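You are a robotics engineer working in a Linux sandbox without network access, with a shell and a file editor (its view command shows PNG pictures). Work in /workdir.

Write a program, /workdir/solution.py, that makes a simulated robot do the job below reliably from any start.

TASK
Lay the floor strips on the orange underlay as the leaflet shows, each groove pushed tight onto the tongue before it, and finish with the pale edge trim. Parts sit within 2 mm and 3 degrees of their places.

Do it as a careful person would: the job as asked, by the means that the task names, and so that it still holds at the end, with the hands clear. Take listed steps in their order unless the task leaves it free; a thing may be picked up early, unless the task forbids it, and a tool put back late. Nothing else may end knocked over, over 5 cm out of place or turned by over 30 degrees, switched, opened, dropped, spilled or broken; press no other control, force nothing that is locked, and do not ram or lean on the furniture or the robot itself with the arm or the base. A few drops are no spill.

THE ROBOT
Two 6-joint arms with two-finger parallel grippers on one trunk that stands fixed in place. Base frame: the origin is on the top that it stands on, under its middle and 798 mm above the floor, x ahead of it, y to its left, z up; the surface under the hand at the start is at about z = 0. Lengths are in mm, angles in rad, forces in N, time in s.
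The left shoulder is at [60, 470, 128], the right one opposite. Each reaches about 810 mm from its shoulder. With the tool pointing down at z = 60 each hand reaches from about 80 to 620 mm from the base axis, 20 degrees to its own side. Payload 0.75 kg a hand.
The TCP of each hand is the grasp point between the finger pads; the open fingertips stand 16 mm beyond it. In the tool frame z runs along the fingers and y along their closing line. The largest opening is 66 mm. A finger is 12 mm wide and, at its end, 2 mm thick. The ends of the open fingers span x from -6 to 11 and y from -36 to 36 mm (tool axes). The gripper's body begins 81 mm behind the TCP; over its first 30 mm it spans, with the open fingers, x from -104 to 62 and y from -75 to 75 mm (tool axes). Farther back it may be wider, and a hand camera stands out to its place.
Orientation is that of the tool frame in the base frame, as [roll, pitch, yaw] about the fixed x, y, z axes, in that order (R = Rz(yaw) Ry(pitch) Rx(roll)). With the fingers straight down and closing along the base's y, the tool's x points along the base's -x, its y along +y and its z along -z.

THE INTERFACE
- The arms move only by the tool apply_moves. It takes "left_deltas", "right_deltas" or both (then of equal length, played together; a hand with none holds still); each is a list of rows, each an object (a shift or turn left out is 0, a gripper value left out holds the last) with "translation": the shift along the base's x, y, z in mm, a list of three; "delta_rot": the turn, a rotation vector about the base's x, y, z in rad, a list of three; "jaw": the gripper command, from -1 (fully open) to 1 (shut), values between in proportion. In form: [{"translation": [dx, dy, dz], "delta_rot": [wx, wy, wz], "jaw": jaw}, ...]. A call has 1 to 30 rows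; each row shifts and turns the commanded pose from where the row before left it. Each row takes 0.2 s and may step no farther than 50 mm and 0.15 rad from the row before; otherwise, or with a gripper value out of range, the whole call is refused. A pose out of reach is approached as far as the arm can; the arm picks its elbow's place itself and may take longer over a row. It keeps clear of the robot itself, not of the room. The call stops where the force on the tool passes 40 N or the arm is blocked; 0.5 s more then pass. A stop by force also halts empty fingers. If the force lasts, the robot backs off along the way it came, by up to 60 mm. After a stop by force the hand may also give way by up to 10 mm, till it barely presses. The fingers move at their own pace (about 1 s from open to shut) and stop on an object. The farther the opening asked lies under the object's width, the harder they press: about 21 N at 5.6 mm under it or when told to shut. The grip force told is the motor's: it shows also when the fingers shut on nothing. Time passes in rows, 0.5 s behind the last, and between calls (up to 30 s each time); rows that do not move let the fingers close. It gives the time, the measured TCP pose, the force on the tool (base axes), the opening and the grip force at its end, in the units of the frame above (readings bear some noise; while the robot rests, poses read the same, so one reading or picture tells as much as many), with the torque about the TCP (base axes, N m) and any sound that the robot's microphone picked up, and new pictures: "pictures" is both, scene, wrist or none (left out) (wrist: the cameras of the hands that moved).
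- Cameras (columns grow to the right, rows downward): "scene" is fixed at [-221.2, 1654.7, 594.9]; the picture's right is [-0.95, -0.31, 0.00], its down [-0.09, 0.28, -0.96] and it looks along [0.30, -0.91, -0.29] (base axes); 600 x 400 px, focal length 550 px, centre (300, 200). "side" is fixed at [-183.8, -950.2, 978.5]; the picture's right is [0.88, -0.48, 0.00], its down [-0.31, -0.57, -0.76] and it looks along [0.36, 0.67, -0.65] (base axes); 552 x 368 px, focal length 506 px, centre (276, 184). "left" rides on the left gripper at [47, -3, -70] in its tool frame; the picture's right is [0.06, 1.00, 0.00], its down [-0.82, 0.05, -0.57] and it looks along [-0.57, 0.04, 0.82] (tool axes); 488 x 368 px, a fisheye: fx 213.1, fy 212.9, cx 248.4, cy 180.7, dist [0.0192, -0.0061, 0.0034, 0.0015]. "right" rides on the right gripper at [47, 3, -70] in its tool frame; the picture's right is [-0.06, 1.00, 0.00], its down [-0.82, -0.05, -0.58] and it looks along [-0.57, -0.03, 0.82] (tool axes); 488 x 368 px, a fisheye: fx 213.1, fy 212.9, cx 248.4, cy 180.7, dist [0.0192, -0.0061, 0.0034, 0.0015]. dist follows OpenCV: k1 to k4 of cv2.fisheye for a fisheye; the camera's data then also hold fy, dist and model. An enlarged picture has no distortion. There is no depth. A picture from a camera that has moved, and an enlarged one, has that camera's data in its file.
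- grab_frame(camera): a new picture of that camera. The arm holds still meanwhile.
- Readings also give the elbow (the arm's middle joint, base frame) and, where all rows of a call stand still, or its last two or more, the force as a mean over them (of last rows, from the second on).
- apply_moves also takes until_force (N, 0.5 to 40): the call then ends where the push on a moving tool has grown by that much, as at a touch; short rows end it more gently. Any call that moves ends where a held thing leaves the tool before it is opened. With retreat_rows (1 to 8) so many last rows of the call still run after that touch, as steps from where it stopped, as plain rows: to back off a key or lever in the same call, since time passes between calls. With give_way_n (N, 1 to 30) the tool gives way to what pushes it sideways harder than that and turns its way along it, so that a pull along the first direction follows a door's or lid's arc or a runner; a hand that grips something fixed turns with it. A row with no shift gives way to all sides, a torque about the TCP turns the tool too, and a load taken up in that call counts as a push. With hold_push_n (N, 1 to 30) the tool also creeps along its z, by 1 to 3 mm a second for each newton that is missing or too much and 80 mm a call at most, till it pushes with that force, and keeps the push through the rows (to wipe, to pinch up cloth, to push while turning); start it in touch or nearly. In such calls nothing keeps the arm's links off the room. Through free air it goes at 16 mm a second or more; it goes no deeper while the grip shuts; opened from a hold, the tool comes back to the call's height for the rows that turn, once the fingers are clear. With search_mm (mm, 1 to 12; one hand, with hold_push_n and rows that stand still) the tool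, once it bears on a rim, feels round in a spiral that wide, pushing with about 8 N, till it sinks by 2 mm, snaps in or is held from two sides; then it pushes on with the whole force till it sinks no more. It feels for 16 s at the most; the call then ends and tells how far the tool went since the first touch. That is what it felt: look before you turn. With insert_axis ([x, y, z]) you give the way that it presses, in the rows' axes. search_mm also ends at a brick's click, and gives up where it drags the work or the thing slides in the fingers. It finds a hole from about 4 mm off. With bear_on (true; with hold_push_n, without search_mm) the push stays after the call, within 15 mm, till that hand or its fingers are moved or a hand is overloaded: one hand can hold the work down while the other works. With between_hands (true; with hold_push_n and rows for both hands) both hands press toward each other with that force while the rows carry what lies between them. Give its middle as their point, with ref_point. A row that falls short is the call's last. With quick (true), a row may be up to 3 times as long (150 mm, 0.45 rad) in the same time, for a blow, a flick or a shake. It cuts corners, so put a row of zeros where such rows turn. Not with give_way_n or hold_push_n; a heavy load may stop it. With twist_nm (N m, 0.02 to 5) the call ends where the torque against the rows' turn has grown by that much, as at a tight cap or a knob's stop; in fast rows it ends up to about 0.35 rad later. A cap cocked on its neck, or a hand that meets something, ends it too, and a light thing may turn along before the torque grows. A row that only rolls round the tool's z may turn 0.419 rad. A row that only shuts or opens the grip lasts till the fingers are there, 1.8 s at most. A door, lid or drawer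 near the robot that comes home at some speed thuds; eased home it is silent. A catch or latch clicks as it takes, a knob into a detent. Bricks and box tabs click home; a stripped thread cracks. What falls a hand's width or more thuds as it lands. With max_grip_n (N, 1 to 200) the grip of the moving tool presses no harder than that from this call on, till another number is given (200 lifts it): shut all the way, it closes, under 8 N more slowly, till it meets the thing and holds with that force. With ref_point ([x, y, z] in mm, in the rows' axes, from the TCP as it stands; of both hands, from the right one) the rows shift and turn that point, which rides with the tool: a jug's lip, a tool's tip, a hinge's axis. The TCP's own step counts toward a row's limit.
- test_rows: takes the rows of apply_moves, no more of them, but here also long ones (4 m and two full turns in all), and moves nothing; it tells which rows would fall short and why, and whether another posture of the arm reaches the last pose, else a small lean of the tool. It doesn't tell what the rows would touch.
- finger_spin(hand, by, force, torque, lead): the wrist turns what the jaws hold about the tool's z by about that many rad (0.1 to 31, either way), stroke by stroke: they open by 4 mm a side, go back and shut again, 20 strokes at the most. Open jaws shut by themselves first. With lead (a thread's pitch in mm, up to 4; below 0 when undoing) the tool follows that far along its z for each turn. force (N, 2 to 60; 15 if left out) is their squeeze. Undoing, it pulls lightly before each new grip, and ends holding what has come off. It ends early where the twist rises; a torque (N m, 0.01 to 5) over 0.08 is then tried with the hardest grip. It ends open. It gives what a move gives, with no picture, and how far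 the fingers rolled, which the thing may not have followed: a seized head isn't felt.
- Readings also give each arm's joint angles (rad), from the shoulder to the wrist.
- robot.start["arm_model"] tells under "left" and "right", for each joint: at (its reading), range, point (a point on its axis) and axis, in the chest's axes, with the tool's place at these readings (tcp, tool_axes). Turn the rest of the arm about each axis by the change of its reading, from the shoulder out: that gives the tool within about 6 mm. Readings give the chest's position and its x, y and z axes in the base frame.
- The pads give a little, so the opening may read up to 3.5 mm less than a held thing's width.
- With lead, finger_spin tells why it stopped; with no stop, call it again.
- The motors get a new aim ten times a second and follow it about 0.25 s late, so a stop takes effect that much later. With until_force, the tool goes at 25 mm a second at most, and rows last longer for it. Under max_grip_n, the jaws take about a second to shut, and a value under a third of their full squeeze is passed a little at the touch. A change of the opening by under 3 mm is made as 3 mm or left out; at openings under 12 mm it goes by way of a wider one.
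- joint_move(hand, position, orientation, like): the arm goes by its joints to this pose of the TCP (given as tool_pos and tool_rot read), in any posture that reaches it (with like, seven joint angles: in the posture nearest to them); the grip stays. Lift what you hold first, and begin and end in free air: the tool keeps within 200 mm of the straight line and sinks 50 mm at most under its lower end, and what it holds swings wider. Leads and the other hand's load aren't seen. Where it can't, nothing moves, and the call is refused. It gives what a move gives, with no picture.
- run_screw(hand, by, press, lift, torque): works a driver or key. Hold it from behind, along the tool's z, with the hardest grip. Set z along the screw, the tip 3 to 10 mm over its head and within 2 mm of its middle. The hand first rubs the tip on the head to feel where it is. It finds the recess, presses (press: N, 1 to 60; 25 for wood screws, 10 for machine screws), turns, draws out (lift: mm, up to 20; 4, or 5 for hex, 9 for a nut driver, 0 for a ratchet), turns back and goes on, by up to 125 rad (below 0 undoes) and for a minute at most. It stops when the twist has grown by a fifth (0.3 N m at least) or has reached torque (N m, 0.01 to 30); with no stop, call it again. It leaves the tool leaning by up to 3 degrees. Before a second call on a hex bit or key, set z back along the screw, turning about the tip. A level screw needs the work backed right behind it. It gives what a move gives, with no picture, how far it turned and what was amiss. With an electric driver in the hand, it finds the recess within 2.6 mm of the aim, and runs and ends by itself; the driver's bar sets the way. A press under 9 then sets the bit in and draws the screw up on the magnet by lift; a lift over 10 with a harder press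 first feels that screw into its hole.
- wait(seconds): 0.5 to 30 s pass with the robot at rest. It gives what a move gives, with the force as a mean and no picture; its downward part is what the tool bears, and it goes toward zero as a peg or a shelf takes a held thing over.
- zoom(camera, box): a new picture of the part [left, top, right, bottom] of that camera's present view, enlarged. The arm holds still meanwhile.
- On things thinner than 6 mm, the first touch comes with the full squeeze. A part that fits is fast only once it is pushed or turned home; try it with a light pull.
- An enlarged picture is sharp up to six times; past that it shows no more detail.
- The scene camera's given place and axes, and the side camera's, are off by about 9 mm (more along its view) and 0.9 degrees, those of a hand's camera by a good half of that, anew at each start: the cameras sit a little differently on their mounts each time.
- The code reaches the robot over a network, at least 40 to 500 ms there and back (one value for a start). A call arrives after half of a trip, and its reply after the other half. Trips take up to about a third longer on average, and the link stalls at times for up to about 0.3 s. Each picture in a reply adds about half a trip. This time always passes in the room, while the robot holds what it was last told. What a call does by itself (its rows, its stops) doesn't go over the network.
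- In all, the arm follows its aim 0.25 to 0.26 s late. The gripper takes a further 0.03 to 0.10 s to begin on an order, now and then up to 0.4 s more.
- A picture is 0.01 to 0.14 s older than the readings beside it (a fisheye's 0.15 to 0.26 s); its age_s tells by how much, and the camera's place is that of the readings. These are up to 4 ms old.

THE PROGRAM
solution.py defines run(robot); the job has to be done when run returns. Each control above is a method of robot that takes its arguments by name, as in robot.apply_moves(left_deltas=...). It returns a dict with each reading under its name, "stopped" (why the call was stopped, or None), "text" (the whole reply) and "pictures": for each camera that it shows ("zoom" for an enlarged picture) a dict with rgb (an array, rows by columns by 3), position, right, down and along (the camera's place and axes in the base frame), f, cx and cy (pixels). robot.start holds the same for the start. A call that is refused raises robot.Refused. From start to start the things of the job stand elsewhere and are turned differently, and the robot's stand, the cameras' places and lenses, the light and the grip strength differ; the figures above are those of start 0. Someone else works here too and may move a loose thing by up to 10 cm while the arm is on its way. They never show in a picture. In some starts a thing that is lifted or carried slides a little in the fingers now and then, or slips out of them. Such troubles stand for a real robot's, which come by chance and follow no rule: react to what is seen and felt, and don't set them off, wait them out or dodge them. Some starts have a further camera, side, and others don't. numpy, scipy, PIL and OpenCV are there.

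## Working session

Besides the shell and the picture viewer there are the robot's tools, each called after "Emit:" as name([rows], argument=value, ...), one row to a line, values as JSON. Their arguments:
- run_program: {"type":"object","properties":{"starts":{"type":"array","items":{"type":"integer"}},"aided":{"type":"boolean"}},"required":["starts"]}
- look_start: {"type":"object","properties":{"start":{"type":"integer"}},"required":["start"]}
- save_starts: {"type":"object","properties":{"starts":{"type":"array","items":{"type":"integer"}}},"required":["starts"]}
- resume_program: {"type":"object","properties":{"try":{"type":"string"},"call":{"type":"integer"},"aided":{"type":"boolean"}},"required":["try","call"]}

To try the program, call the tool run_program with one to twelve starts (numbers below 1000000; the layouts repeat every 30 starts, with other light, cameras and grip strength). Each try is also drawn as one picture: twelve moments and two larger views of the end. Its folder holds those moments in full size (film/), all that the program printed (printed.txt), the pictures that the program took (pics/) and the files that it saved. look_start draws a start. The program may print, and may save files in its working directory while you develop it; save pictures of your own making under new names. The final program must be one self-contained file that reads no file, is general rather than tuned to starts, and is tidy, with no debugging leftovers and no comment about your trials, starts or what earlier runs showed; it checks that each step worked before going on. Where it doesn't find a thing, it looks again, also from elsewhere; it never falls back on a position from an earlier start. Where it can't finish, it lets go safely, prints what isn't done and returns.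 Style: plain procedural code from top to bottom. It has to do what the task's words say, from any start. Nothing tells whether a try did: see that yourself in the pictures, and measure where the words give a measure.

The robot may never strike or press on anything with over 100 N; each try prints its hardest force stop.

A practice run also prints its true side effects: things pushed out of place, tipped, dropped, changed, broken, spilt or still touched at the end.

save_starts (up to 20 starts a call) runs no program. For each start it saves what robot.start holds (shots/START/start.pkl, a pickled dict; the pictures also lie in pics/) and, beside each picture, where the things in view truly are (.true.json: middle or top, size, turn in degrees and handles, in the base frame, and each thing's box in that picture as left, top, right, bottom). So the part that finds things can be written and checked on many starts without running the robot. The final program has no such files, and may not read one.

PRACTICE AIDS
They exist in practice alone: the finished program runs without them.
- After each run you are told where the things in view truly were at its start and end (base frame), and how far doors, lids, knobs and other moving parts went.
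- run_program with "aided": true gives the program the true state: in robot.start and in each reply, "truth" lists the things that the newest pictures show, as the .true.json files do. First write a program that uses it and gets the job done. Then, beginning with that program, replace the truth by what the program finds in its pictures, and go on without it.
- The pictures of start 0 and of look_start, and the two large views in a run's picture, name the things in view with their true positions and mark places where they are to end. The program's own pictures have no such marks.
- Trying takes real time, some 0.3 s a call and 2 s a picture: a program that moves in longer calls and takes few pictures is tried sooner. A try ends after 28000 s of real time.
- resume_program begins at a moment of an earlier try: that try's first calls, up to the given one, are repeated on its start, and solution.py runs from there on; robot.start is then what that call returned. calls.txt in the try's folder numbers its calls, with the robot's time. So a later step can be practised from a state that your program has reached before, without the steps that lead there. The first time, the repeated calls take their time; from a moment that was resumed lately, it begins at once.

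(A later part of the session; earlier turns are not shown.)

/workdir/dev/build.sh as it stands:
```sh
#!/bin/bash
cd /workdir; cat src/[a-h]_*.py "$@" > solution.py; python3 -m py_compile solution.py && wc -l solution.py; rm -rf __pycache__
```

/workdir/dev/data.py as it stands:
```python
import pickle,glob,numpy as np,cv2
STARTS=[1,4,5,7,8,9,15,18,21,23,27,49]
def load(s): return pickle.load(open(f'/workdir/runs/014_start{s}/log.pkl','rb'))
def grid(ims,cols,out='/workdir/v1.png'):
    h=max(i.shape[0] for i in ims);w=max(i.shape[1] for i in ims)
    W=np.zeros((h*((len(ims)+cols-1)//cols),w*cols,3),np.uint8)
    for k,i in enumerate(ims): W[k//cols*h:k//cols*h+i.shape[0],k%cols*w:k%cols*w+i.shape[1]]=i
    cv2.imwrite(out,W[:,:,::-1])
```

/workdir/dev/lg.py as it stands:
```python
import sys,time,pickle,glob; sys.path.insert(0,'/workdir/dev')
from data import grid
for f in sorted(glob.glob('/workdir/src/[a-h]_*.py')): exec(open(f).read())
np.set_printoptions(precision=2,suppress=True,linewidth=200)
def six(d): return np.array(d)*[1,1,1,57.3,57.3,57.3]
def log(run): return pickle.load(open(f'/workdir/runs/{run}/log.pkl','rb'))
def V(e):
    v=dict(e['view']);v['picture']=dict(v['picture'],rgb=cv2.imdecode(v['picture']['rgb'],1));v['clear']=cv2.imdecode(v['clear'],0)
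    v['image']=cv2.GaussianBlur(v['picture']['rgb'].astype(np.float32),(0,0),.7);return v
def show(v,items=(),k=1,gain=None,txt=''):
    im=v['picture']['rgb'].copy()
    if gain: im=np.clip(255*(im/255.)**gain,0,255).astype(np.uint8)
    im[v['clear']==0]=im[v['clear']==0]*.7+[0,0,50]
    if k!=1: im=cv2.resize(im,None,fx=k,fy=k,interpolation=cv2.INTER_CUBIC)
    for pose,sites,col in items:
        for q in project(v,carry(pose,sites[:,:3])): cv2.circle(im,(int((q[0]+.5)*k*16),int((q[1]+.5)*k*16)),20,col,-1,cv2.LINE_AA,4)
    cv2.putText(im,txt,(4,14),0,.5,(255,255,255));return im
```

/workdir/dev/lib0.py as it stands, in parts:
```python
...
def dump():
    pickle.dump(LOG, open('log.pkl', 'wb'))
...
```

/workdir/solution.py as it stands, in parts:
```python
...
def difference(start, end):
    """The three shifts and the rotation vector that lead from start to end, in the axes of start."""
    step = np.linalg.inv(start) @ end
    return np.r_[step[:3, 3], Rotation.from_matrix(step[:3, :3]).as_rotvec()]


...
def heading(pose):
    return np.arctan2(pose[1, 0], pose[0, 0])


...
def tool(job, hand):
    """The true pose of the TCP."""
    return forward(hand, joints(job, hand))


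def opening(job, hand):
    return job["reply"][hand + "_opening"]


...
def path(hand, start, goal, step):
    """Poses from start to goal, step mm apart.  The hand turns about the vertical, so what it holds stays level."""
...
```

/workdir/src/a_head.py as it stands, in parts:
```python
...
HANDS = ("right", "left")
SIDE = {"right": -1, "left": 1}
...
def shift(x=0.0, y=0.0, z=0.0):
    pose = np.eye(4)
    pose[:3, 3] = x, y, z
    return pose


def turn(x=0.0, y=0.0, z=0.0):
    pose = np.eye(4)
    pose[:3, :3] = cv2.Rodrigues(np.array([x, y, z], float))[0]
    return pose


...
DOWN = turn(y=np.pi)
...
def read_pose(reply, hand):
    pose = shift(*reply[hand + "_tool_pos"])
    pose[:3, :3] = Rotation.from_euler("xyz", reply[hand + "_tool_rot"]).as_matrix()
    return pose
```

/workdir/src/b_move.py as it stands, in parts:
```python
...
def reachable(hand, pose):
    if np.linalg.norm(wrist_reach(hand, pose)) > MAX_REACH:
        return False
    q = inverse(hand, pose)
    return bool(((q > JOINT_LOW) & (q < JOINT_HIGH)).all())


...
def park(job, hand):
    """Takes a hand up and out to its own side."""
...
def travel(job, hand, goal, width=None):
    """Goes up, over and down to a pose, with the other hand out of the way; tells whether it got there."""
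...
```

```bash
cd /workdir && cat dev/t11.py && cat > dev/hook_log.py <<'EOF'


# ======================= development only
import pickle, time, traceback
OUT = open('out.txt', 'w'); LOG = []; DEV = {'stack': []}
np.set_printoptions(precision=1, suppress=True, linewidth=200)
def say(*a): print('t%.0f' % DEV['job']['reply']['t'] if 'job' in DEV else '', *a, file=OUT, flush=True)
def six(d): return np.array(d) * [1, 1, 1, 57.3, 57.3, 57.3]
def short(x):
    if isinstance(x, np.ndarray) and x.shape == (4, 4): return '[%.1f %.1f %.1f y%.0f]' % (*x[:3, 3], np.degrees(heading(x)))
    if isinstance(x, dict): return '{%s %s%s}' % (x.get('kind', ''), short(x['pose']) if 'pose' in x else '', ' s%.2f' % x['score'] if 'score' in x else '')
    if isinstance(x, (tuple, list)): return '(' + ' '.join(short(y) for y in x[:4]) + ')'
    if isinstance(x, float): return '%.2f' % x
    return str(x)
def pack(view):
    v = {k: x for k, x in view.items() if k not in ('image', 'clear')}
    v['picture'] = dict(view['picture'], rgb=cv2.imencode('.png', view['picture']['rgb'])[1]); v['clear'] = cv2.imencode('.png', view['clear'])[1]
    return v
def record(tag, view, **kw):
    job = DEV['job']
    LOG.append(dict(tag=tag, view=pack(view), t=job['reply']['t'], bay=job['bay'], laid=len(job['laid']), truth=DEV.get('truth'), call=DEV['calls'], fits=[],
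                    loose=[dict(p) for p in job['loose']], stack=list(DEV['stack']), **kw))
    with open('log.pk', 'ab') as f:
        if len(LOG) > 1: pickle.dump(LOG.pop(0), f)
    DEV['n'] = DEV.get('n', -1) + 1
def trace(name):
    f = globals()[name]
    def g(*a, **k):
        DEV['job'] = a[0]; DEV['stack'].append(name); args = [short(x) for x in a[1:]]; t0 = time.process_time()
        r = f(*a, **k); DEV['stack'].pop()
        say(' ' * len(DEV['stack']) + name, *args, '->', short(r), '#%d v%d cpu%.0f' % (DEV['calls'], DEV.get('n', -1), time.process_time() - t0)); return r
    globals()[name] = g
for name in TRACED if 'TRACED' in globals() else 'find_bay measure_bay survey examine plan pick hover rest insert bring lies_in_row push_home lay seam_gap tongue_side groove_side'.split():
    if name in globals(): trace(name)
_look, _enlarge, _move, _play, _fit_part, _follow_bay, _survey, _run = look, enlarge, move, play, fit_part, follow_bay, survey, run
def look(job, hand):
    v = _look(job, hand); record(DEV['stack'][-1] if DEV['stack'] else '', v, hand=hand); return v
def enlarge(job, hand, view, points):
    v = _enlarge(job, hand, view, points); record('zoom', v, hand=hand); return v
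def play(job, hand, rows):
    ok = _play(job, hand, rows)
    if not ok: say('   STOP', job['reply']['stopped'], [l for l in job['reply']['text'].split('\n') if 'reach' in l], short(tool(job, hand)), 'op', opening(job, hand))
    return ok
def move(job, hand, goal, step=35.0, touching=False, width=None):
    ok = _move(job, hand, goal, step, touching, width)
    if DEV['stack'] and DEV['stack'][-1] in ('pick', 'insert', 'push_home', 'rest', 'drag') and goal[2, 3] < 80:
        e = (tool(job, hand) - goal)[:3, 3]
        if DEV['stack'][-1] != 'pick': e = e @ job['bay'][:3, :3]
        say('      .', hand[0], 'T' if touching else 'f', goal[:3, 3], 'err', e, six(difference(goal, tool(job, hand)))[3:], 'F', np.array(job['reply'][hand + '_wrist_force']) @ job['bay'][:3, :3], 'op', opening(job, hand))
    return ok
def fit_part(view, kind, pose, *a, **k):
    r = _fit_part(view, kind, pose, *a, **k)
    if DEV['stack'] and DEV['stack'][-1] in ('pick', 'hover', 'lies_in_row', 'seam_gap', 'tongue_side', 'groove_side'):
        say('      . fit', six(difference(pose, r['pose'])), 's%.2f m%.1f' % (r['score'], r['merit']), r['pinned']); LOG[-1]['fits'].append(dict(r, guess=pose))
    return r
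def follow_bay(job, view, place):
    b = job['bay']; r = _follow_bay(job, view, place); say('      . bay', six(difference(b, job['bay']))[[0, 1, 5]], r); return r
def survey(job, hand):
    _survey(job, hand); say('   loose', *['%s%.2f(%d,%d,%d)' % (p['kind'][0], p['score'], *p['pose'][:3, 3]) for p in job['loose']])
class Spy:
    def __init__(self, robot): self.robot = robot; self.start = robot.start; self.Refused = robot.Refused; DEV['calls'] = 0
    def __getattr__(self, name):
        def call(**k):
            r = getattr(self.robot, name)(**k); DEV['calls'] += 1
            if r.get('truth') is not None and name == 'grab_frame': DEV['truth'] = r['truth']
            if r.get('sound') or 'thud' in r.get('text', ''): say('   SOUND', r.get('sound'), [l for l in r['text'].split('\n') if 'thud' in l])
            return r
        return call
def run(robot):
    try: _run(Spy(robot))
    except Exception: say(traceback.format_exc()); print(traceback.format_exc()[-600:])
    say('END cpu', time.process_time())
    with open('log.pk', 'ab') as f:
        for e in LOG: pickle.dump(e, f)
EOF
python3 - <<'EOF'
s=open('/workdir/dev/lg.py').read()
s=s.replace("def log(run): return pickle.load(open(f'/workdir/runs/{run}/log.pkl','rb'))","""def log(run):
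    import os
    d=glob.glob(f'/workdir/runs/{run}')[0]
    if os.path.exists(d+'/log.pkl'): return pickle.load(open(d+'/log.pkl','rb'))
    L=[];f=open(d+'/log.pk','rb')
    while True:
        try: L.append(pickle.load(f))
        except EOFError: return L""")
open('/workdir/dev/lg.py','w').write(s)
EOF
dev/build.sh dev/hook_log.py; ls runs | tail -5; ls runs/015_start2; python3 -m pyflakes solution.py 2>&1 | head
```

```text
from lg import *
def kind_of(t): return 'trim' if 'trim' in t['name'] else t['name'].split()[0]
def ppose(t):
    k=kind_of(t); return shift(*t['centre'])@turn(z=np.radians(t['yaw']-90))@shift(0,TONGUE[k]/2,7.5)
if __name__=='__main__':
    ims=[]
    for r,t0,z in (('016_start40',90,22),('016_start45',85,22),('016_start48',117,22),('016_start53',105,22),('015_start2',500,52),('015_start2',504,22)):
        e=[e for e in log(r) if e['tag']=='examine' and abs(e['t']-t0)<1][0];v=V(e)
        f=search_parts(v,v['tool'][:2,3],200,z);print(r,[(round(s,2),k,p[:3,3].round(),is_wood(v,k,p)) for s,k,p in f])
        ims.append(show(v,[(p,part_sites(k),(0,255,255)) for s,k,p in f],1.2,.8))
    grid(ims,3)
1312 solution.py
016_start40
016_start42
016_start45
016_start48
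016_start53
calls.txt
film
film.png
log.pkl
out.txt
pics
printed.txt
solution.py
python3.13: No module named pyflakes
```

Emit:
run_program(starts=[104,107], aided=true)

```text
start 104: the program ran to its end; ended at 1089 s after 616 calls; force stops 0; side effects: none; picture: runs/017_start104/film.png
truly, at the start (base frame, mm): sample bay middle [350.0, -30.0, 36.0], turned -90.0 degrees; long floor strip middle [290.0, -243.0, 17.0], turned -92.0 degrees; long floor strip middle [290.0, -323.0, 17.0], turned -89.0 degrees; short floor strip middle [335.0, 248.0, 17.0], turned -44.0 degrees; long floor strip middle [290.0, -403.0, 17.0], turned -89.0 degrees; short floor strip middle [313.0, 350.0, 17.0], turned 156.0 degrees; long floor strip middle [460.0, -243.0, 17.0], turned -89.0 degrees; long floor strip middle [460.0, -323.0, 17.0], turned -92.0 degrees; short floor strip middle [437.0, 253.0, 17.0], turned -15.0 degrees; long floor strip middle [459.0, -453.0, 17.0], turned 40.0 degrees; short floor strip middle [482.0, 435.0, 12.0], turned -46.0 degrees; pale edge trim middle [365.0, 175.0, 17.0], turned -90.0 degrees; grey work board middle [495.0, -30.0, 5.0], turned -90.0 degrees; leaflet middle [684.0, -30.0, 142.0], turned -90.0 degrees
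truly, at the end (base frame, mm): sample bay middle [351.0, -28.0, 36.0], turned -90.0 degrees; long floor strip middle [284.0, -28.0, 40.0], turned 0.0 degrees; long floor strip middle [374.0, -28.0, 40.0], turned 0.0 degrees; short floor strip middle [374.0, 77.0, 40.0], turned 0.0 degrees; long floor strip middle [328.0, -98.0, 40.0], turned 0.0 degrees; short floor strip middle [373.0, -133.0, 40.0], turned 0.0 degrees; long floor strip middle [329.0, 42.0, 40.0], turned 0.0 degrees; long floor strip middle [418.0, -99.0, 40.0], turned 0.0 degrees; short floor strip middle [284.0, 77.0, 40.0], turned 0.0 degrees; long floor strip middle [419.0, 42.0, 40.0], turned 0.0 degrees; short floor strip middle [283.0, -133.0, 40.0], turned 0.0 degrees; pale edge trim middle [250.0, -29.0, 40.0], turned 0.0 degrees

start 107: the program ran to its end; ended at 785 s after 552 calls; force stops 0; side effects: none; picture: runs/017_start107/film.png
truly, at the start (base frame, mm): sample bay middle [350.0, -30.0, 36.0], turned -90.0 degrees; long floor strip middle [290.0, -243.0, 17.0], turned -92.0 degrees; long floor strip middle [290.0, -323.0, 17.0], turned -89.0 degrees; short floor strip middle [295.0, 318.0, 17.0], turned -75.0 degrees; long floor strip middle [295.0, -460.0, 17.0], turned -145.0 degrees; short floor strip middle [400.0, 482.0, 8.0], turned -43.0 degrees; long floor strip middle [460.0, -243.0, 17.0], turned -89.0 degrees; long floor strip middle [460.0, -323.0, 17.0], turned -92.0 degrees; short floor strip middle [520.0, 253.0, 17.0], turned 138.0 degrees; long floor strip middle [452.0, -456.0, 17.0], turned -48.0 degrees; short floor strip middle [435.0, 348.0, 17.0], turned 4.0 degrees; pale edge trim middle [365.0, 175.0, 17.0], turned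 -90.0 degrees; grey work board middle [495.0, -30.0, 5.0], turned -90.0 degrees; leaflet middle [684.0, -30.0, 142.0], turned -90.0 degrees
truly, at the end (base frame, mm): sample bay middle [351.0, -29.0, 36.0], turned -90.0 degrees; long floor strip middle [283.0, -29.0, 40.0], turned 0.0 degrees; long floor strip middle [418.0, 42.0, 40.0], turned 0.0 degrees; short floor strip middle [373.0, -133.0, 40.0], turned 0.0 degrees; long floor strip middle [328.0, 41.0, 40.0], turned 0.0 degrees; short floor strip middle [283.0, -134.0, 40.0], turned 0.0 degrees; long floor strip middle [328.0, -99.0, 40.0], turned 0.0 degrees; long floor strip middle [373.0, -28.0, 40.0], turned 0.0 degrees; short floor strip middle [283.0, 76.0, 40.0], turned 0.0 degrees; long floor strip middle [418.0, -99.0, 40.0], turned 0.0 degrees; short floor strip middle [373.0, 77.0, 40.0], turned 0.0 degrees; pale edge trim middle [249.0, -30.0, 40.0], turned 0.0 degrees
```

View /workdir/runs/017_start104/film.png

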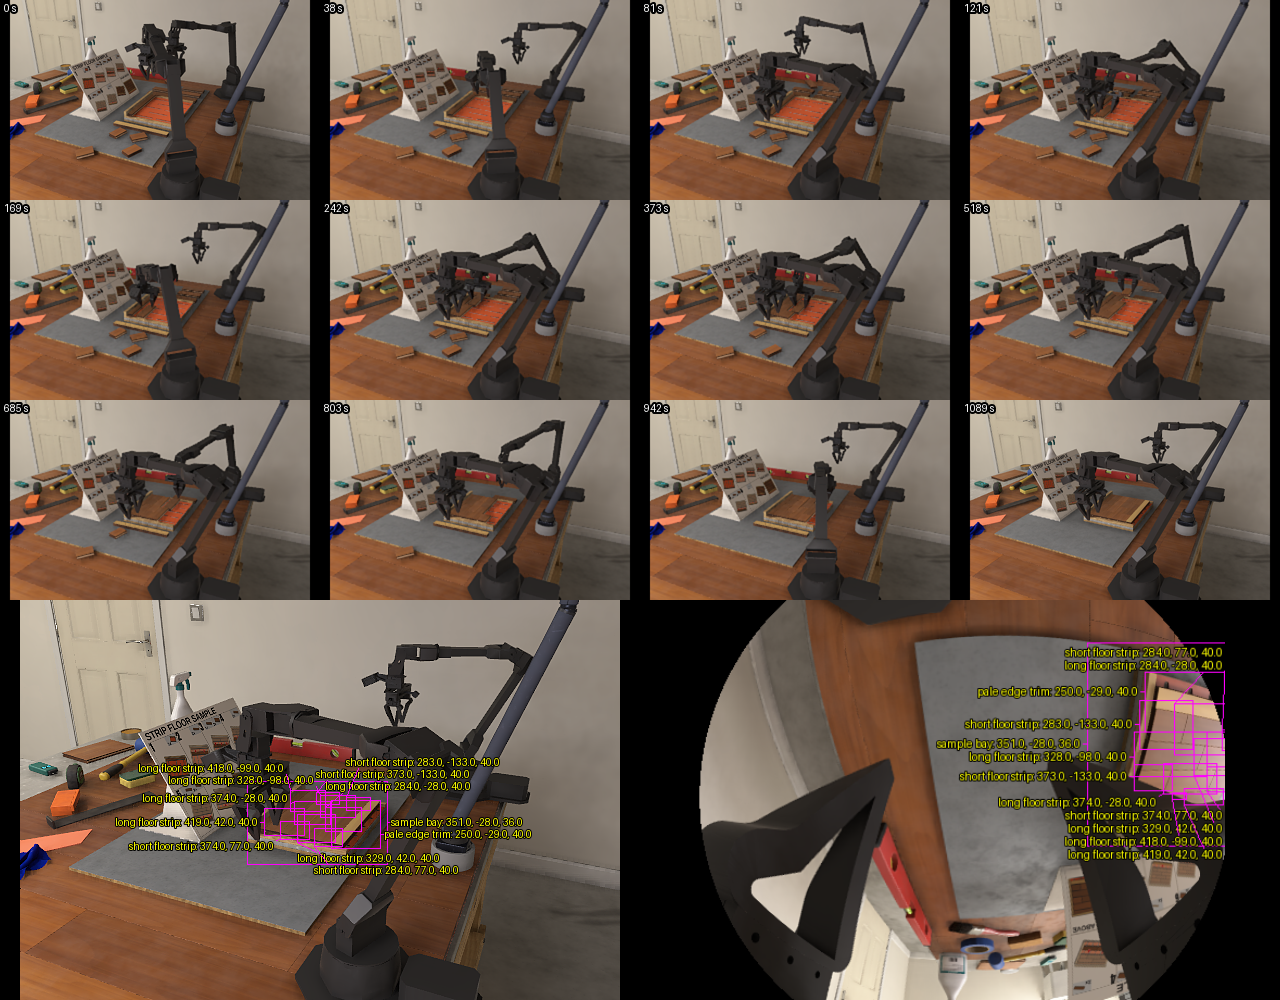

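```bash
cd /workdir; cat runs/017_start10{4,7}/printed.txt; grep -v '  \. ' runs/017_start104/out.txt | cut -c1-190 | head -150
```

```text
t5  find_bay right 87.00 (330 0) -> ({ } [365.2 -41.4 30.3 y-87]) #4 v0 cpu1
t32  find_bay left 87.00 [351.3 -20.6] -> ({ } [353.5 -39.0 34.5 y-91]) #17 v6 cpu1
t53 measure_bay -> True #27 v11 cpu4
t66 survey left -> None #33 v14 cpu3
t66    loose s0.81(334,254,31) s0.81(435,259,26) s0.75(307,356,28) s0.70(478,442,18) t0.57(361,179,21)
t81 survey right -> None #40 v17 cpu5
t81    loose l0.83(466,-442,31) s0.81(334,254,31) s0.81(435,259,26) l0.76(464,-318,19) s0.75(307,356,28) l0.72(293,-321,35) s0.70(478,442,18) l0.67(461,-235,19) l0.60(294,-402,20) t0.57(361,
t85   tongue_side right { } {long [467.3 -443.5 29.2 y130] s1.00} -> True #43 v19 cpu0
t85  examine {long [466.9 -442.8 31.7 y-50] s0.83} -> True #43 v19 cpu1
t85  plan {long [467.0 -443.4 27.0 y-50] s1.00} {long [-70.0 69.5 15.0 y0]} -> (right [6.7 -2.5 2.2 y-0] None) #43 v19 cpu0
t101  pick right {long [467.0 -443.4 27.0 y-50] s1.00} [6.7 -2.5 2.2 y-0] -> [6.3 -2.5 2.3 y-0] #48 v20 cpu0
t107   hover right {long [-70.0 69.5 15.0 y0]} [6.3 -2.5 2.3 y-0] [-64.0 51.5 17.5 y0] -> [6.0 -2.5 3.4 y-0] #51 v21 cpu0
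t121   insert right {long [-70.0 69.5 15.0 y0]} [6.0 -2.5 3.4 y-0] -> True #61 v21 cpu0
t124  bring right {long [467.0 -443.4 27.0 y-50] s1.00} {long [-70.0 69.5 15.0 y0]} [6.3 -2.5 2.3 y-0] None -> True #63 v21 cpu0
t126  lies_in_row right {long [-70.0 69.5 15.0 y0]} {long [402.6 46.2 47.0 y-89] s1.00} -> False #65 v22 cpu0
t133   tongue_side left { } {long [403.0 48.1 49.2 y-89] s1.00} -> True #69 v24 cpu0
t133  examine {long [402.9 51.2 47.4 y-89] s1.00} -> True #69 v24 cpu2
t133  plan {long [403.2 47.4 48.6 y-89] s1.00} {long [-70.0 69.5 15.0 y0]} -> (left [-2.4 -2.5 2.4 y-0] None) #69 v24 cpu0
t149  pick left {long [403.2 47.4 48.6 y-89] s1.00} [-2.4 -2.5 2.4 y-0] -> [-2.5 -2.5 0.3 y-0] #74 v25 cpu0
t152   hover left {long [-70.0 69.5 15.0 y0]} [-2.5 -2.5 0.3 y-0] [-64.0 51.5 17.5 y0] -> [-2.2 -2.6 0.8 y0] #77 v26 cpu0
t166   insert left {long [-70.0 69.5 15.0 y0]} [-2.2 -2.6 0.8 y0] -> True #86 v26 cpu0
t169  bring left {long [403.2 47.4 48.6 y-89] s1.00} {long [-70.0 69.5 15.0 y0]} [-2.5 -2.5 0.3 y-0] None -> True #88 v26 cpu0
t171  lies_in_row left {long [-70.0 69.5 15.0 y0]} {long [402.6 47.5 47.0 y-90] s1.00} -> True #90 v27 cpu0
t196   seam_gap left {long [-70.0 69.5 15.0 y0]} {long [400.0 47.6 48.7 y-90] s1.00} -> 0.00 #105 v29 cpu0
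t196  push_home left {long [-70.0 69.5 15.0 y0]} {long [400.0 47.6 48.7 y-90] s1.00} -> 0.00 #105 v29 cpu0
t196 lay {long [-70.0 69.5 15.0 y0]} -> 0.00 #105 v29 cpu5
t206   tongue_side right { } {long [465.8 -318.9 24.8 y-1] s1.00} -> True #109 v31 cpu0
t206  examine {long [464.0 -318.7 19.9 y179] s0.76} -> True #109 v31 cpu1
t206  plan {long [466.1 -318.5 26.1 y179] s1.00} {long [70.0 69.5 15.0 y0]} -> (right [-0.0 -2.5 2.0 y180] None) #109 v31 cpu0
t219  pick right {long [466.1 -318.5 26.1 y179] s1.00} [-0.0 -2.5 2.0 y180] -> [-0.4 -2.5 3.8 y180] #116 v32 cpu0
t231   hover right {long [70.0 69.5 15.0 y0]} [-0.4 -2.5 3.8 y180] [76.0 51.5 23.8 y0] -> [0.9 -2.5 2.1 y-180] #120 v33 cpu0
t246   insert right {long [70.0 69.5 15.0 y0]} [0.9 -2.5 2.1 y-180] -> True #130 v33 cpu0
t249  bring right {long [466.1 -318.5 26.1 y179] s1.00} {long [70.0 69.5 15.0 y0]} [-0.4 -2.5 3.8 y180] None -> True #132 v33 cpu0
t250  lies_in_row right {long [70.0 69.5 15.0 y0]} {long [405.1 -91.4 47.0 y-89] s1.00} -> True #134 v34 cpu0
t271   seam_gap right {long [70.0 69.5 15.0 y0]} {long [407.3 -91.4 48.7 y-90] s1.00} -> 0.00 #149 v36 cpu0
t271  push_home right {long [70.0 69.5 15.0 y0]} {long [407.3 -91.4 48.7 y-90] s1.00} -> 0.00 #149 v36 cpu0
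t271 lay {long [70.0 69.5 15.0 y0]} -> 0.00 #149 v36 cpu2
t280   tongue_side left { } {short [335.2 253.5 26.9 y-133] s1.00} -> True #153 v38 cpu0
t280  examine {short [334.5 254.4 31.6 y-133] s0.81} -> True #153 v38 cpu2
t280  plan {short [334.5 252.5 25.2 y-133] s1.00} {short [-105.0 24.5 15.0 y0]} -> (left [-0.0 -2.5 2.0 y180] None) #153 v38 cpu0
t291  pick left {short [334.5 252.5 25.2 y-133] s1.00} [-0.0 -2.5 2.0 y180] -> [-0.1 -2.5 -0.1 y180] #158 v39 cpu0
t296   hover left {short [-105.0 24.5 15.0 y0]} [-0.1 -2.5 -0.1 y180] [-99.0 6.5 17.5 y0] -> [-0.1 -2.5 -0.1 y180] #161 v40 cpu0
t308   insert left {short [-105.0 24.5 15.0 y0]} [-0.1 -2.5 -0.1 y180] -> True #169 v40 cpu0
t311  bring left {short [334.5 252.5 25.2 y-133] s1.00} {short [-105.0 24.5 15.0 y0]} [-0.1 -2.5 -0.1 y180] None -> True #171 v40 cpu0
t313  lies_in_row left {short [-105.0 24.5 15.0 y0]} {short [358.4 82.5 47.0 y-90] s1.00} -> True #173 v41 cpu0
t333   seam_gap left {short [-105.0 24.5 15.0 y0]} {short [358.3 83.2 49.3 y-89] s1.00} -> 0.00 #188 v43 cpu0
t333  push_home left {short [-105.0 24.5 15.0 y0]} {short [358.3 83.2 49.3 y-89] s1.00} -> 0.00 #188 v43 cpu0
t333 lay {short [-105.0 24.5 15.0 y0]} -> 0.00 #188 v43 cpu2
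t344   tongue_side right { } {long [294.1 -318.7 39.9 y2] s1.00} -> True #192 v45 cpu0
t344  examine {long [293.9 -321.2 35.3 y-178] s0.72} -> True #192 v45 cpu2
t344  plan {long [294.5 -320.5 26.8 y-178] s1.00} {long [0.0 24.5 15.0 y0]} -> (right [0.0 -2.5 2.0 y-0] None) #192 v45 cpu0
t360  pick right {long [294.5 -320.5 26.8 y-178] s1.00} [0.0 -2.5 2.0 y-0] -> [-0.3 -2.5 1.9 y-0] #197 v46 cpu0
t366   hover right {long [0.0 24.5 15.0 y0]} [-0.3 -2.5 1.9 y-0] [6.0 6.5 20.0 y0] -> [0.1 -2.9 0.6 y-0] #200 v47 cpu0
t379   insert right {long [0.0 24.5 15.0 y0]} [0.1 -2.9 0.6 y-0] -> True #209 v47 cpu0
t382  bring right {long [294.5 -320.5 26.8 y-178] s1.00} {long [0.0 24.5 15.0 y0]} [-0.3 -2.5 1.9 y-0] None -> True #211 v47 cpu0
t384  lies_in_row right {long [0.0 24.5 15.0 y0]} {long [359.1 -22.8 47.0 y-90] s1.00} -> True #213 v48 cpu0
t409   seam_gap right {long [0.0 24.5 15.0 y0]} {long [360.2 -22.8 48.0 y-90] s1.00} -> 0.00 #228 v50 cpu0
t409  push_home right {long [0.0 24.5 15.0 y0]} {long [360.2 -22.8 48.0 y-90] s1.00} -> 0.00 #228 v50 cpu0
t409 lay {long [0.0 24.5 15.0 y0]} -> 0.00 #228 v50 cpu3
t417   tongue_side left { } {short [306.5 357.9 26.6 y-114] s1.00} -> True #232 v52 cpu0
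t417  examine {short [306.9 357.3 25.1 y-113] s0.85} -> True #232 v52 cpu1
t417  plan {short [306.3 356.8 24.8 y67] s1.00} {short [105.0 24.5 15.0 y0]} -> (left [-18.7 -2.5 2.2 y180] None) #232 v52 cpu0
t433  pick left {short [306.3 356.8 24.8 y67] s1.00} [-18.7 -2.5 2.2 y180] -> [-19.0 -2.5 1.8 y180] #237 v53 cpu0
t440   hover left {short [105.0 24.5 15.0 y0]} [-19.0 -2.5 1.8 y180] [111.0 6.5 23.8 y0] -> [-19.0 -2.5 1.8 y180] #240 v54 cpu0
t454   insert left {short [105.0 24.5 15.0 y0]} [-19.0 -2.5 1.8 y180] -> False #249 v54 cpu0
t457   hover left {short [105.0 24.5 15.0 y0]} [-19.0 -2.5 1.8 y180] [111.0 6.5 23.8 y0] -> [-19.0 -3.0 2.3 y180] #252 v55 cpu0
t469   insert left {short [105.0 24.5 15.0 y0]} [-19.0 -3.0 2.3 y180] -> False #260 v55 cpu0
t473   hover left {short [105.0 24.5 15.0 y0]} [-19.0 -3.0 2.3 y180] [111.0 6.5 23.8 y0] -> [-19.0 -3.0 2.3 y180] #263 v56 cpu0
t486   insert left {short [105.0 24.5 15.0 y0]} [-19.0 -3.0 2.3 y180] -> False #272 v56 cpu0
t491    hover left {short [105.0 24.5 15.0 y0]} [-19.0 -3.0 2.3 y180] [-80.0 -90.0 15.0 y0] -> [-18.7 -3.1 2.5 y180] #275 v57 cpu0
t499   rest left {short [105.0 24.5 15.0 y0]} [-19.0 -3.0 2.3 y180] [-80.0 -90.0 15.0 y0] -> [264.4 58.1 47.0 y-89] #279 v57 cpu0
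t499  bring left {short [306.3 356.8 24.8 y67] s1.00} {short [105.0 24.5 15.0 y0]} [-19.0 -2.5 1.8 y180] None -> False #279 v57 cpu1
t499  plan {short [264.4 58.1 47.0 y-89] s1.00} {short [105.0 24.5 15.0 y0]} -> (right [2.4 -2.5 2.4 y-0] None) #279 v57 cpu0
t513  pick right {short [264.4 58.1 47.0 y-89] s1.00} [2.4 -2.5 2.4 y-0] -> [2.7 -2.5 1.5 y-0] #286 v58 cpu0
t518   hover right {short [105.0 24.5 15.0 y0]} [2.7 -2.5 1.5 y-0] [111.0 6.5 23.8 y0] -> [2.7 -2.5 1.5 y-0] #289 v59 cpu0
t530   insert right {short [105.0 24.5 15.0 y0]} [2.7 -2.5 1.5 y-0] -> True #297 v59 cpu0
t533  bring right {short [264.4 58.1 47.0 y-89] s1.00} {short [105.0 24.5 15.0 y0]} [2.7 -2.5 1.5 y-0] None -> True #299 v59 cpu0
t534  lies_in_row right {short [105.0 24.5 15.0 y0]} {short [360.7 -127.6 47.0 y-89] s1.00} -> True #301 v60 cpu0
t559   seam_gap right {short [105.0 24.5 15.0 y0]} {short [363.3 -127.6 48.7 y-90] s1.00} -> 0.00 #316 v62 cpu0
t559  push_home right {short [105.0 24.5 15.0 y0]} {short [363.3 -127.6 48.7 y-90] s1.00} -> 0.00 #316 v62 cpu0
t559 lay {short [105.0 24.5 15.0 y0]} -> 0.00 #316 v62 cpu3
t570   tongue_side right { } {long [464.7 -238.6 26.7 y2] s1.00} -> True #320 v64 cpu0
t570  examine {long [461.4 -235.5 19.4 y-178] s0.67} -> True #320 v64 cpu1
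t570  plan {long [465.0 -238.8 25.7 y-178] s1.00} {long [-70.0 -20.5 15.0 y0]} -> (right [2.4 -2.5 2.4 y-0] None) #320 v64 cpu0
t587  pick right {long [465.0 -238.8 25.7 y-178] s1.00} [2.4 -2.5 2.4 y-0] -> [0.2 -2.5 4.4 y-0] #326 v65 cpu0
t593   hover right {long [-70.0 -20.5 15.0 y0]} [0.2 -2.5 4.4 y-0] [-64.0 -38.5 17.5 y0] -> [1.5 -1.2 4.8 y-0] #329 v66 cpu0
t604   insert right {long [-70.0 -20.5 15.0 y0]} [1.5 -1.2 4.8 y-0] -> True #337 v66 cpu0
t608  bring right {long [465.0 -238.8 25.7 y-178] s1.00} {long [-70.0 -20.5 15.0 y0]} [0.2 -2.5 4.4 y-0] None -> True #339 v66 cpu0
t609  lies_in_row right {long [-70.0 -20.5 15.0 y0]} {long [313.6 46.9 47.0 y-89] s1.00} -> True #341 v67 cpu0
t633   seam_gap right {long [-70.0 -20.5 15.0 y0]} {long [314.8 45.8 48.2 y-89] s1.00} -> 0.00 #355 v69 cpu0
t633  push_home right {long [-70.0 -20.5 15.0 y0]} {long [314.8 45.8 48.2 y-89] s1.00} -> 0.00 #355 v69 cpu0
t633 lay {long [-70.0 -20.5 15.0 y0]} -> 0.00 #355 v69 cpu2
t638   tongue_side right { } {long [294.6 -400.7 24.2 y2] s1.00} -> True #358 v71 cpu0
t638  examine {long [294.3 -402.8 20.2 y-178] s0.60} -> True #358 v71 cpu1
t638  plan {long [294.5 -400.3 24.2 y-178] s1.00} {long [70.0 -20.5 15.0 y0]} -> (right [-0.0 -2.5 2.0 y180] None) #358 v71 cpu0
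t654  pick right {long [294.5 -400.3 24.2 y-178] s1.00} [-0.0 -2.5 2.0 y180] -> [-1.2 -2.5 2.5 y180] #363 v72 cpu0
t665   hover right {long [70.0 -20.5 15.0 y0]} [-1.2 -2.5 2.5 y180] [76.0 -38.5 23.8 y0] -> [-0.2 -2.5 1.3 y-180] #367 v73 cpu0
t678   insert right {long [70.0 -20.5 15.0 y0]} [-0.2 -2.5 1.3 y-180] -> True #375 v73 cpu0
t681  bring right {long [294.5 -400.3 24.2 y-178] s1.00} {long [70.0 -20.5 15.0 y0]} [-1.2 -2.5 2.5 y180] None -> True #377 v73 cpu0
t682  lies_in_row right {long [70.0 -20.5 15.0 y0]} {long [316.1 -91.7 47.0 y-89] s1.00} -> True #379 v74 cpu0
t702   seam_gap right {long [70.0 -20.5 15.0 y0]} {long [317.8 -91.3 48.8 y-89] s1.00} -> 0.00 #393 v76 cpu0
t702  push_home right {long [70.0 -20.5 15.0 y0]} {long [317.8 -91.3 48.8 y-89] s1.00} -> 0.00 #393 v76 cpu0
t702 lay {long [70.0 -20.5 15.0 y0]} -> 0.00 #393 v76 cpu2
t710   tongue_side left { } {short [436.3 261.1 27.3 y75] s1.00} -> True #397 v78 cpu0
t710  examine {short [435.7 259.7 26.4 y-105] s0.81} -> True #397 v78 cpu1
t710  plan {short [436.3 259.8 25.6 y-105] s1.00} {short [-105.0 -65.5 15.0 y0]} -> (left [-0.0 -2.5 2.0 y180] None) #397 v78 cpu0
t721  pick left {short [436.3 259.8 25.6 y-105] s1.00} [-0.0 -2.5 2.0 y180] -> [0.1 -2.5 2.3 y180] #402 v79 cpu0
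t726   hover left {short [-105.0 -65.5 15.0 y0]} [0.1 -2.5 2.3 y180] [-99.0 -83.5 17.5 y0] -> [0.1 -2.5 2.3 y180] #405 v80 cpu0
t738   insert left {short [-105.0 -65.5 15.0 y0]} [0.1 -2.5 2.3 y180] -> True #413 v80 cpu0
t741  bring left {short [436.3 259.8 25.6 y-105] s1.00} {short [-105.0 -65.5 15.0 y0]} [0.1 -2.5 2.3 y180] None -> True #415 v80 cpu0
t743  lies_in_row left {short [-105.0 -65.5 15.0 y0]} {short [268.7 82.2 47.0 y-89] s1.00} -> True #417 v81 cpu0
t763   seam_gap left {short [-105.0 -65.5 15.0 y0]} {short [269.0 81.9 48.6 y-89] s1.00} -> 0.00 #431 v83 cpu0
t763  push_home left {short [-105.0 -65.5 15.0 y0]} {short [269.0 81.9 48.6 y-89] s1.00} -> 0.00 #431 v83 cpu0
t763 lay {short [-105.0 -65.5 15.0 y0]} -> 0.00 #431 v83 cpu2
t794  survey right -> None #440 v87 cpu20
t794    loose l0.76(296,-240,37) s0.70(478,442,18) l0.64(588,-165,48) l0.60(655,-139,20) t0.57(361,179,21) t0.54(373,153,49)
t802   tongue_side right { } {long [293.9 -238.2 40.1 y-1] s1.00} -> True #443 v89 cpu0
t802  examine {long [296.8 -240.8 37.1 y179] s0.76} -> True #443 v89 cpu1
t802  plan {long [293.9 -240.4 26.1 y179] s1.00} {long [0.0 -65.5 15.0 y0]} -> (right [-0.0 -2.5 2.0 y180] None) #443 v89 cpu0
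t813  pick right {long [293.9 -240.4 26.1 y179] s1.00} [-0.0 -2.5 2.0 y180] -> [0.4 -2.5 1.3 y180] #448 v90 cpu0
t825   hover right {long [0.0 -65.5 15.0 y0]} [0.4 -2.5 1.3 y180] [6.0 -83.5 20.0 y0] -> [0.7 -2.6 1.8 y180] #452 v91 cpu1
t837   insert right {long [0.0 -65.5 15.0 y0]} [0.7 -2.6 1.8 y180] -> True #460 v91 cpu0
t840  bring right {long [293.9 -240.4 26.1 y179] s1.00} {long [0.0 -65.5 15.0 y0]} [0.4 -2.5 1.3 y180] None -> True #462 v91 cpu1
t842  lies_in_row right {long [0.0 -65.5 15.0 y0]} {long [269.2 -22.5 47.0 y-89] s1.00} -> True #464 v92 cpu0
t863   seam_gap right {long [0.0 -65.5 15.0 y0]} {long [271.2 -21.6 49.5 y-90] s1.00} -> 0.00 #479 v94 cpu0
t863  push_home right {long [0.0 -65.5 15.0 y0]} {long [271.2 -21.6 49.5 y-90] s1.00} -> 0.00 #479 v94 cpu0
t863 lay {long [0.0 -65.5 15.0 y0]} -> 0.00 #479 v94 cpu22
t872   tongue_side left { } {short [477.8 441.8 21.5 y44] s1.00} -> True #483 v96 cpu0
t872  examine {short [479.0 442.2 18.9 y-136] s0.70} -> True #483 v96 cpu1
t872  plan {short [477.6 441.5 20.9 y-136] s1.00} {short [105.0 -65.5 15.0 y0]} -> (left [-4.7 -2.5 2.5 y180] None) #483 v96 cpu0
t883  pick left {short [477.6 441.5 20.9 y-136] s1.00} [-4.7 -2.5 2.5 y180] -> [-4.5 -2.5 2.3 y180] #488 v97 cpu0
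t890   hover left {short [105.0 -65.5 15.0 y0]} [-4.5 -2.5 2.3 y180] [111.0 -83.5 23.8 y0] -> [-4.5 -2.5 2.3 y180] #491 v98 cpu1
t903   insert left {short [105.0 -65.5 15.0 y0]} [-4.5 -2.5 2.3 y180] -> False #499 v98 cpu0
t906   hover left {short [105.0 -65.5 15.0 y0]} [-4.5 -2.5 2.3 y180] [111.0 -83.5 23.8 y0] -> [-4.5 -2.5 2.3 y180] #502 v99 cpu1
t922   insert left {short [105.0 -65.5 15.0 y0]} [-4.5 -2.5 2.3 y180] -> False #512 v99 cpu0
t925   hover left {short [105.0 -65.5 15.0 y0]} [-4.5 -2.5 2.3 y180] [111.0 -83.5 23.8 y0] -> [-4.5 -2.5 2.3 y180] #515 v100 cpu1
t938   insert left {short [105.0 -65.5 15.0 y0]} [-4.5 -2.5 2.3 y180] -> True #523 v100 cpu0
t942  bring left {short [477.6 441.5 20.9 y-136] s1.00} {short [105.0 -65.5 15.0 y0]} [-4.5 -2.5 2.3 y180] None -> True #525 v100 cpu2
t943  lies_in_row left {short [105.0 -65.5 15.0 y0]} {short [271.4 -126.2 47.0 y-89] s1.00} -> True #527 v101 cpu0
t948    STOP None ["left hand out of reach, approached as far as the arm can: row 2 (row 2: the arm would meet the robot's body; short by 4.0 mm and 0.0 rad)"] [228.7 -123.2 80.0 y87] op 0.0
t949    STOP None ["left hand out of reach, approached as far as the arm can: row 1 (row 1: the arm would meet the robot's body; short by 8.0 mm and 0.017 rad)"] [229.0 -121.4 81.8 y87] op 0
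t950    STOP None ["left hand out of reach, approached as far as the arm can: row 2 (row 2: the arm would meet the robot's body; short by 17.0 mm and 0.017 rad)"] [229.1 -124.4 101.1 y87] op
t950   seam_gap left {short [105.0 -65.5 15.0 y0]} {short [269.2 -126.7 48.2 y-91] s1.00} -> None #531 v101 cpu0
t950  push_home left {short [105.0 -65.5 15.0 y0]} {short [269.2 -126.7 48.2 y-91] s1.00} -> None #531 v101 cpu0
t956   tongue_side right { } {short [268.2 -126.0 49.6 y-90] s1.00} -> True #535 v103 cpu0
t956  examine {short [269.2 -126.7 48.2 y-91] s1.00} -> True #535 v103 cpu2
t956  plan {short [268.2 -126.7 48.5 y-90] s1.00} {short [105.0 -65.5 15.0 y0]} -> (right [-0.0 -2.5 2.0 y180] None) #535 v103 cpu0
t968  pick right {short [268.2 -126.7 48.5 y-90] s1.00} [-0.0 -2.5 2.0 y180] -> [0.1 -2.5 -0.1 y180] #540 v104 cpu0
t971   hover right {short [105.0 -65.5 15.0 y0]} [0.1 -2.5 -0.1 y180] [111.0 -83.5 23.8 y0] -> [0.1 -2.5 -0.1 y180] #543 v105 cpu1
t984   insert right {short [105.0 -65.5 15.0 y0]} [0.1 -2.5 -0.1 y180] -> True #551 v105 cpu0
```

```bash
cd /workdir && grep -v '  \. ' runs/017_start104/out.txt | cut -c1-170 | tail -n +151; echo; awk '$1=="t440"||$1=="t441"||$1=="t442"||$1=="t443"||$1=="t444"||$1=="t445"||$1=="t446"||$1=="t447"||$1=="t448"||$1=="t449"||$1=="t450"||$1=="t451"||$1=="t452"||$1=="t453"||$1=="t454"' runs/017_start104/out.txt | grep -v fit | cut -c1-150; grep -E 'False|None|STOP' runs/017_start107/out.txt | grep -v -E '  \. |plan|bring' | cut -c1-170
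```

```text
t987  bring right {short [268.2 -126.7 48.5 y-90] s1.00} {short [105.0 -65.5 15.0 y0]} [0.1 -2.5 -0.1 y180] None -> True #553 v105 cpu1
t989  lies_in_row right {short [105.0 -65.5 15.0 y0]} {short [271.4 -126.2 47.0 y-89] s1.00} -> True #555 v106 cpu0
t1010   seam_gap right {short [105.0 -65.5 15.0 y0]} {short [273.7 -126.0 48.7 y-90] s1.00} -> 0.00 #570 v108 cpu0
t1010  push_home right {short [105.0 -65.5 15.0 y0]} {short [273.7 -126.0 48.7 y-90] s1.00} -> 0.00 #570 v108 cpu0
t1010 lay {short [105.0 -65.5 15.0 y0]} -> 0.00 #570 v108 cpu6
t1025   groove_side {trim [363.1 181.1 30.4 y1] s1.00} -> True #579 v113 cpu0
t1025  examine {trim [361.7 179.0 21.2 y1] s0.57} -> True #579 v113 cpu1
t1025  plan {trim [363.1 181.1 30.4 y-179] s1.00} {trim [0.0 -102.0 15.0 y0]} -> (left [0.0 -0.0 2.0 y-0] None) #579 v113 cpu0
t1035  pick left {trim [363.1 181.1 30.4 y-179] s1.00} [0.0 -0.0 2.0 y-0] -> [-1.3 -0.0 1.8 y-0] #584 v114 cpu0
t1040   hover left {trim [0.0 -102.0 15.0 y0]} [-1.3 -0.0 1.8 y-0] [6.0 -120.0 22.5 y0] -> [-1.4 -1.0 2.6 y0] #587 v115 cpu1
t1053   insert left {trim [0.0 -102.0 15.0 y0]} [-1.4 -1.0 2.6 y0] -> True #595 v115 cpu0
t1056  bring left {trim [363.1 181.1 30.4 y-179] s1.00} {trim [0.0 -102.0 15.0 y0]} [-1.3 -0.0 1.8 y-0] None -> True #597 v115 cpu1
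t1058  lies_in_row left {trim [0.0 -102.0 15.0 y0]} {trim [233.8 -20.8 47.0 y-89] s1.00} -> True #599 v116 cpu0
t1083   seam_gap left {trim [0.0 -102.0 15.0 y0]} {trim [231.9 -20.4 50.0 y-90] s1.00} -> 0.00 #614 v118 cpu0
t1083  push_home left {trim [0.0 -102.0 15.0 y0]} {trim [231.9 -20.4 50.0 y-90] s1.00} -> 0.00 #614 v118 cpu0
t1083 lay {trim [0.0 -102.0 15.0 y0]} -> 0.00 #614 v118 cpu3
t1089 END cpu 63.756619746

t440       . bay [-1.1  1.1  0.2] True
t440   hover left {short [105.0 24.5 15.0 y0]} [-19.0 -2.5 1.8 y180] [111.0 6.5 23.8 y0] -> [-19.0 -2.5 1.8 y180] #240 v54 cpu0
t443       . l f [ 359.7 -113.5   73.5] err [-0.1  0.1 -2.1] [-0.1  0.   0.1] F [3.1 0.9 2.2] op 49.0
t444       . l f [ 359.7 -113.5   73.5] err [0.7 0.  1.9] [ 0.1 -0.2  0.1] F [ 3.2  2.9 -1.8] op 49.0
t446       . l f [ 359.7 -113.5   55.5] err [-0.6 -0.5 -3.1] [0.2 0.1 0.1] F [-7.8 -5.   2.2] op 49.0
t448       . l T [ 359.7 -109.5   55.5] err [ 1.  -0.   0.1] [0.2 0.  0.2] F [11.8  6.6 -1.6] op 49.0
t449       . l T [ 359.6 -107.5   55.5] err [ 0.2  0.1 -0.3] [0.2 0.3 0.2] F [12.   6.7 -1.4] op 49.0
t450       . l T [ 359.6 -105.5   55.5] err [ 1.3 -0.3  0.6] [0.2 0.1 0.3] F [14.5  6.5 -1.6] op 49.0
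t451       . l T [ 359.6 -103.5   55.5] err [ 3.  -1.1  2. ] [ 0.1 -0.3  0.5] F [16.   7.4 -1.8] op 49.0
t452       . l T [ 359.5 -101.5   55.5] err [ 4.7 -2.8  3. ] [ 0.2 -0.6  0.8] F [19.2  7.1 -2.1] op 49.0
t454       . l T [ 359.6 -102.5   46.3] err [ 5.1 -3.1  8.6] [-0.2 -1.6  0.5] F [-6.3 -7.   3.3] op 49.0
t454   insert left {short [105.0 24.5 15.0 y0]} [-19.0 -2.5 1.8 y180] -> False #249 v54 cpu0
t53 survey left -> None #33 v14 cpu4
t64 survey right -> None #40 v17 cpu5
t323   insert left {short [105.0 24.5 15.0 y0]} [-16.8 -2.3 0.5 y179] -> False #221 v49 cpu0
t334   insert left {short [105.0 24.5 15.0 y0]} [-16.6 -2.0 0.7 y179] -> False #232 v50 cpu0
t347   insert left {short [105.0 24.5 15.0 y0]} [-17.3 -2.2 0.7 y179] -> False #244 v51 cpu0
t532  pick left {short [394.1 485.1 16.5 y-133] s1.00} [-0.0 -2.5 2.0 y180] -> None #375 v74 cpu0
t610  survey right -> None #423 v85 cpu21
t708    STOP None ["left hand out of reach, approached as far as the arm can: row 19 (row 19: the arm would meet the robot's body; short by 4.0 mm and 0.07 rad)"] [214.3 
```

```bash
cd /workdir && grep -B3 -A3 STOP runs/017_start107/out.txt | cut -c1-260; cat > dev/hook_probe.py <<'EOF'


import pickle
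def run(robot):
    rng = np.random.default_rng(int(robot.start['left_tool_pos'][0]*10)); out = []
    job = {"robot": robot, "reply": robot.start, "bay": None, "loose": [], "laid": [], "arms": {}}
    for hand in HANDS:
        job["arms"][hand] = {"hand": hand, "offsets": np.zeros(6), "mount_error": np.eye(4), "lead": np.zeros((2, 6)), "surveys": 0,
                             "command": read_pose(robot.start, hand), "goal": read_pose(robot.start, hand), "known": False, "parked": False}
    for hand in HANDS:
        for h in HANDS: park(job, h)
        travel(job, hand, shift(330, 50 * SIDE[hand], 150) @ DOWN)
        n = 0
        while n < 250:
            goal = shift(rng.uniform(110, 300), rng.uniform(-200, 200), rng.uniform(40, 250)) @ turn(*rng.normal(0, 0.25, 2)) @ turn(z=rng.uniform(-3.1, 3.1)) @ DOWN
            if not reachable(hand, goal): continue
            n += 1
            before = job['arms'][hand]['command']; rows = []
            poses = path(hand, before, goal, 35)
            if len(poses) > 30: continue
            for p in poses:
                rows.append({"translation": (p - before)[:3, 3].tolist(), "delta_rot": Rotation.from_matrix(p[:3, :3] @ before[:3, :3].T).as_rotvec().tolist()}); before = p
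            out.append((hand, poses, robot.test_rows(**{hand + '_deltas': rows})['text']))
    pickle.dump(out, open('probe.pkl', 'wb'))
EOF
dev/build.sh dev/hook_probe.py
```

```text
t702  bring left {short [461.0 474.4 16.2 y-131] s1.00} {short [105.0 -65.5 15.0 y0]} [-2.7 -2.5 2.7 y-0] None -> True #485 v97 cpu0
t703       . fit [ 2.2 -4.7  3.4 -0.1  0.1 -1.8] s0.75 m17.8 True
t703  lies_in_row left {short [105.0 -65.5 15.0 y0]} {short [258.6 -125.8 47.0 y-90] s1.00} -> True #487 v98 cpu0
t708    STOP None ["left hand out of reach, approached as far as the arm can: row 19 (row 19: the arm would meet the robot's body; short by 4.0 mm and 0.07 rad)"] [214.3 -79.5 93.7 y141] op 0.0
t711       . bay [ 0.2 -0.8  0. ] True
t711       . fit [ 2.4 -3.7 -0.3 -0.1  0.1 -0.5] s0.30 m4.9 False
t711       . fit [ 1.7 -1.8  0.8 -0.1 -0.  -0.6] s0.29 m5.8 False
1262 solution.py
```

Emit:
run_program(starts=[104])

```text
start 104: the program ran to its end; ended at 252 s after 484 calls; force stops 0; side effects: none; picture: runs/018_start104/film.png
truly, at the start (base frame, mm): sample bay middle [350.0, -30.0, 36.0], turned -90.0 degrees; long floor strip middle [290.0, -243.0, 17.0], turned -92.0 degrees; long floor strip middle [290.0, -323.0, 17.0], turned -89.0 degrees; short floor strip middle [335.0, 248.0, 17.0], turned -44.0 degrees; long floor strip middle [290.0, -403.0, 17.0], turned -89.0 degrees; short floor strip middle [313.0, 350.0, 17.0], turned 156.0 degrees; long floor strip middle [460.0, -243.0, 17.0], turned -89.0 degrees; long floor strip middle [460.0, -323.0, 17.0], turned -92.0 degrees; short floor strip middle [437.0, 253.0, 17.0], turned -15.0 degrees; long floor strip middle [459.0, -453.0, 17.0], turned 40.0 degrees; short floor strip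 middle [482.0, 435.0, 12.0], turned -46.0 degrees; pale edge trim middle [365.0, 175.0, 17.0], turned -90.0 degrees; grey work board middle [495.0, -30.0, 5.0], turned -90.0 degrees; leaflet middle [684.0, -30.0, 142.0], turned -90.0 degrees
truly, at the end (base frame, mm): sample bay middle [350.0, -30.0, 36.0], turned -90.0 degrees; long floor strip middle [290.0, -243.0, 17.0], turned -92.0 degrees; long floor strip middle [290.0, -323.0, 17.0], turned -89.0 degrees; short floor strip middle [335.0, 248.0, 17.0], turned -44.0 degrees; long floor strip middle [290.0, -403.0, 17.0], turned -89.0 degrees; short floor strip middle [313.0, 350.0, 17.0], turned 156.0 degrees; long floor strip middle [460.0, -243.0, 17.0], turned -89.0 degrees; long floor strip middle [460.0, -323.0, 17.0], turned -92.0 degrees; short floor strip middle [437.0, 253.0, 17.0], turned -15.0 degrees; long floor strip middle [459.0, -453.0, 17.0], turned 40.0 degrees; short floor strip middle [482.0, 435.0, 12.0], turned -46.0 degrees; pale edge trim middle [365.0, 175.0, 17.0], turned -90.0 degrees; grey work board middle [495.0, -30.0, 5.0], turned -90.0 degrees; leaflet middle [684.0, -30.0, 142.0], turned -90.0 degrees
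```

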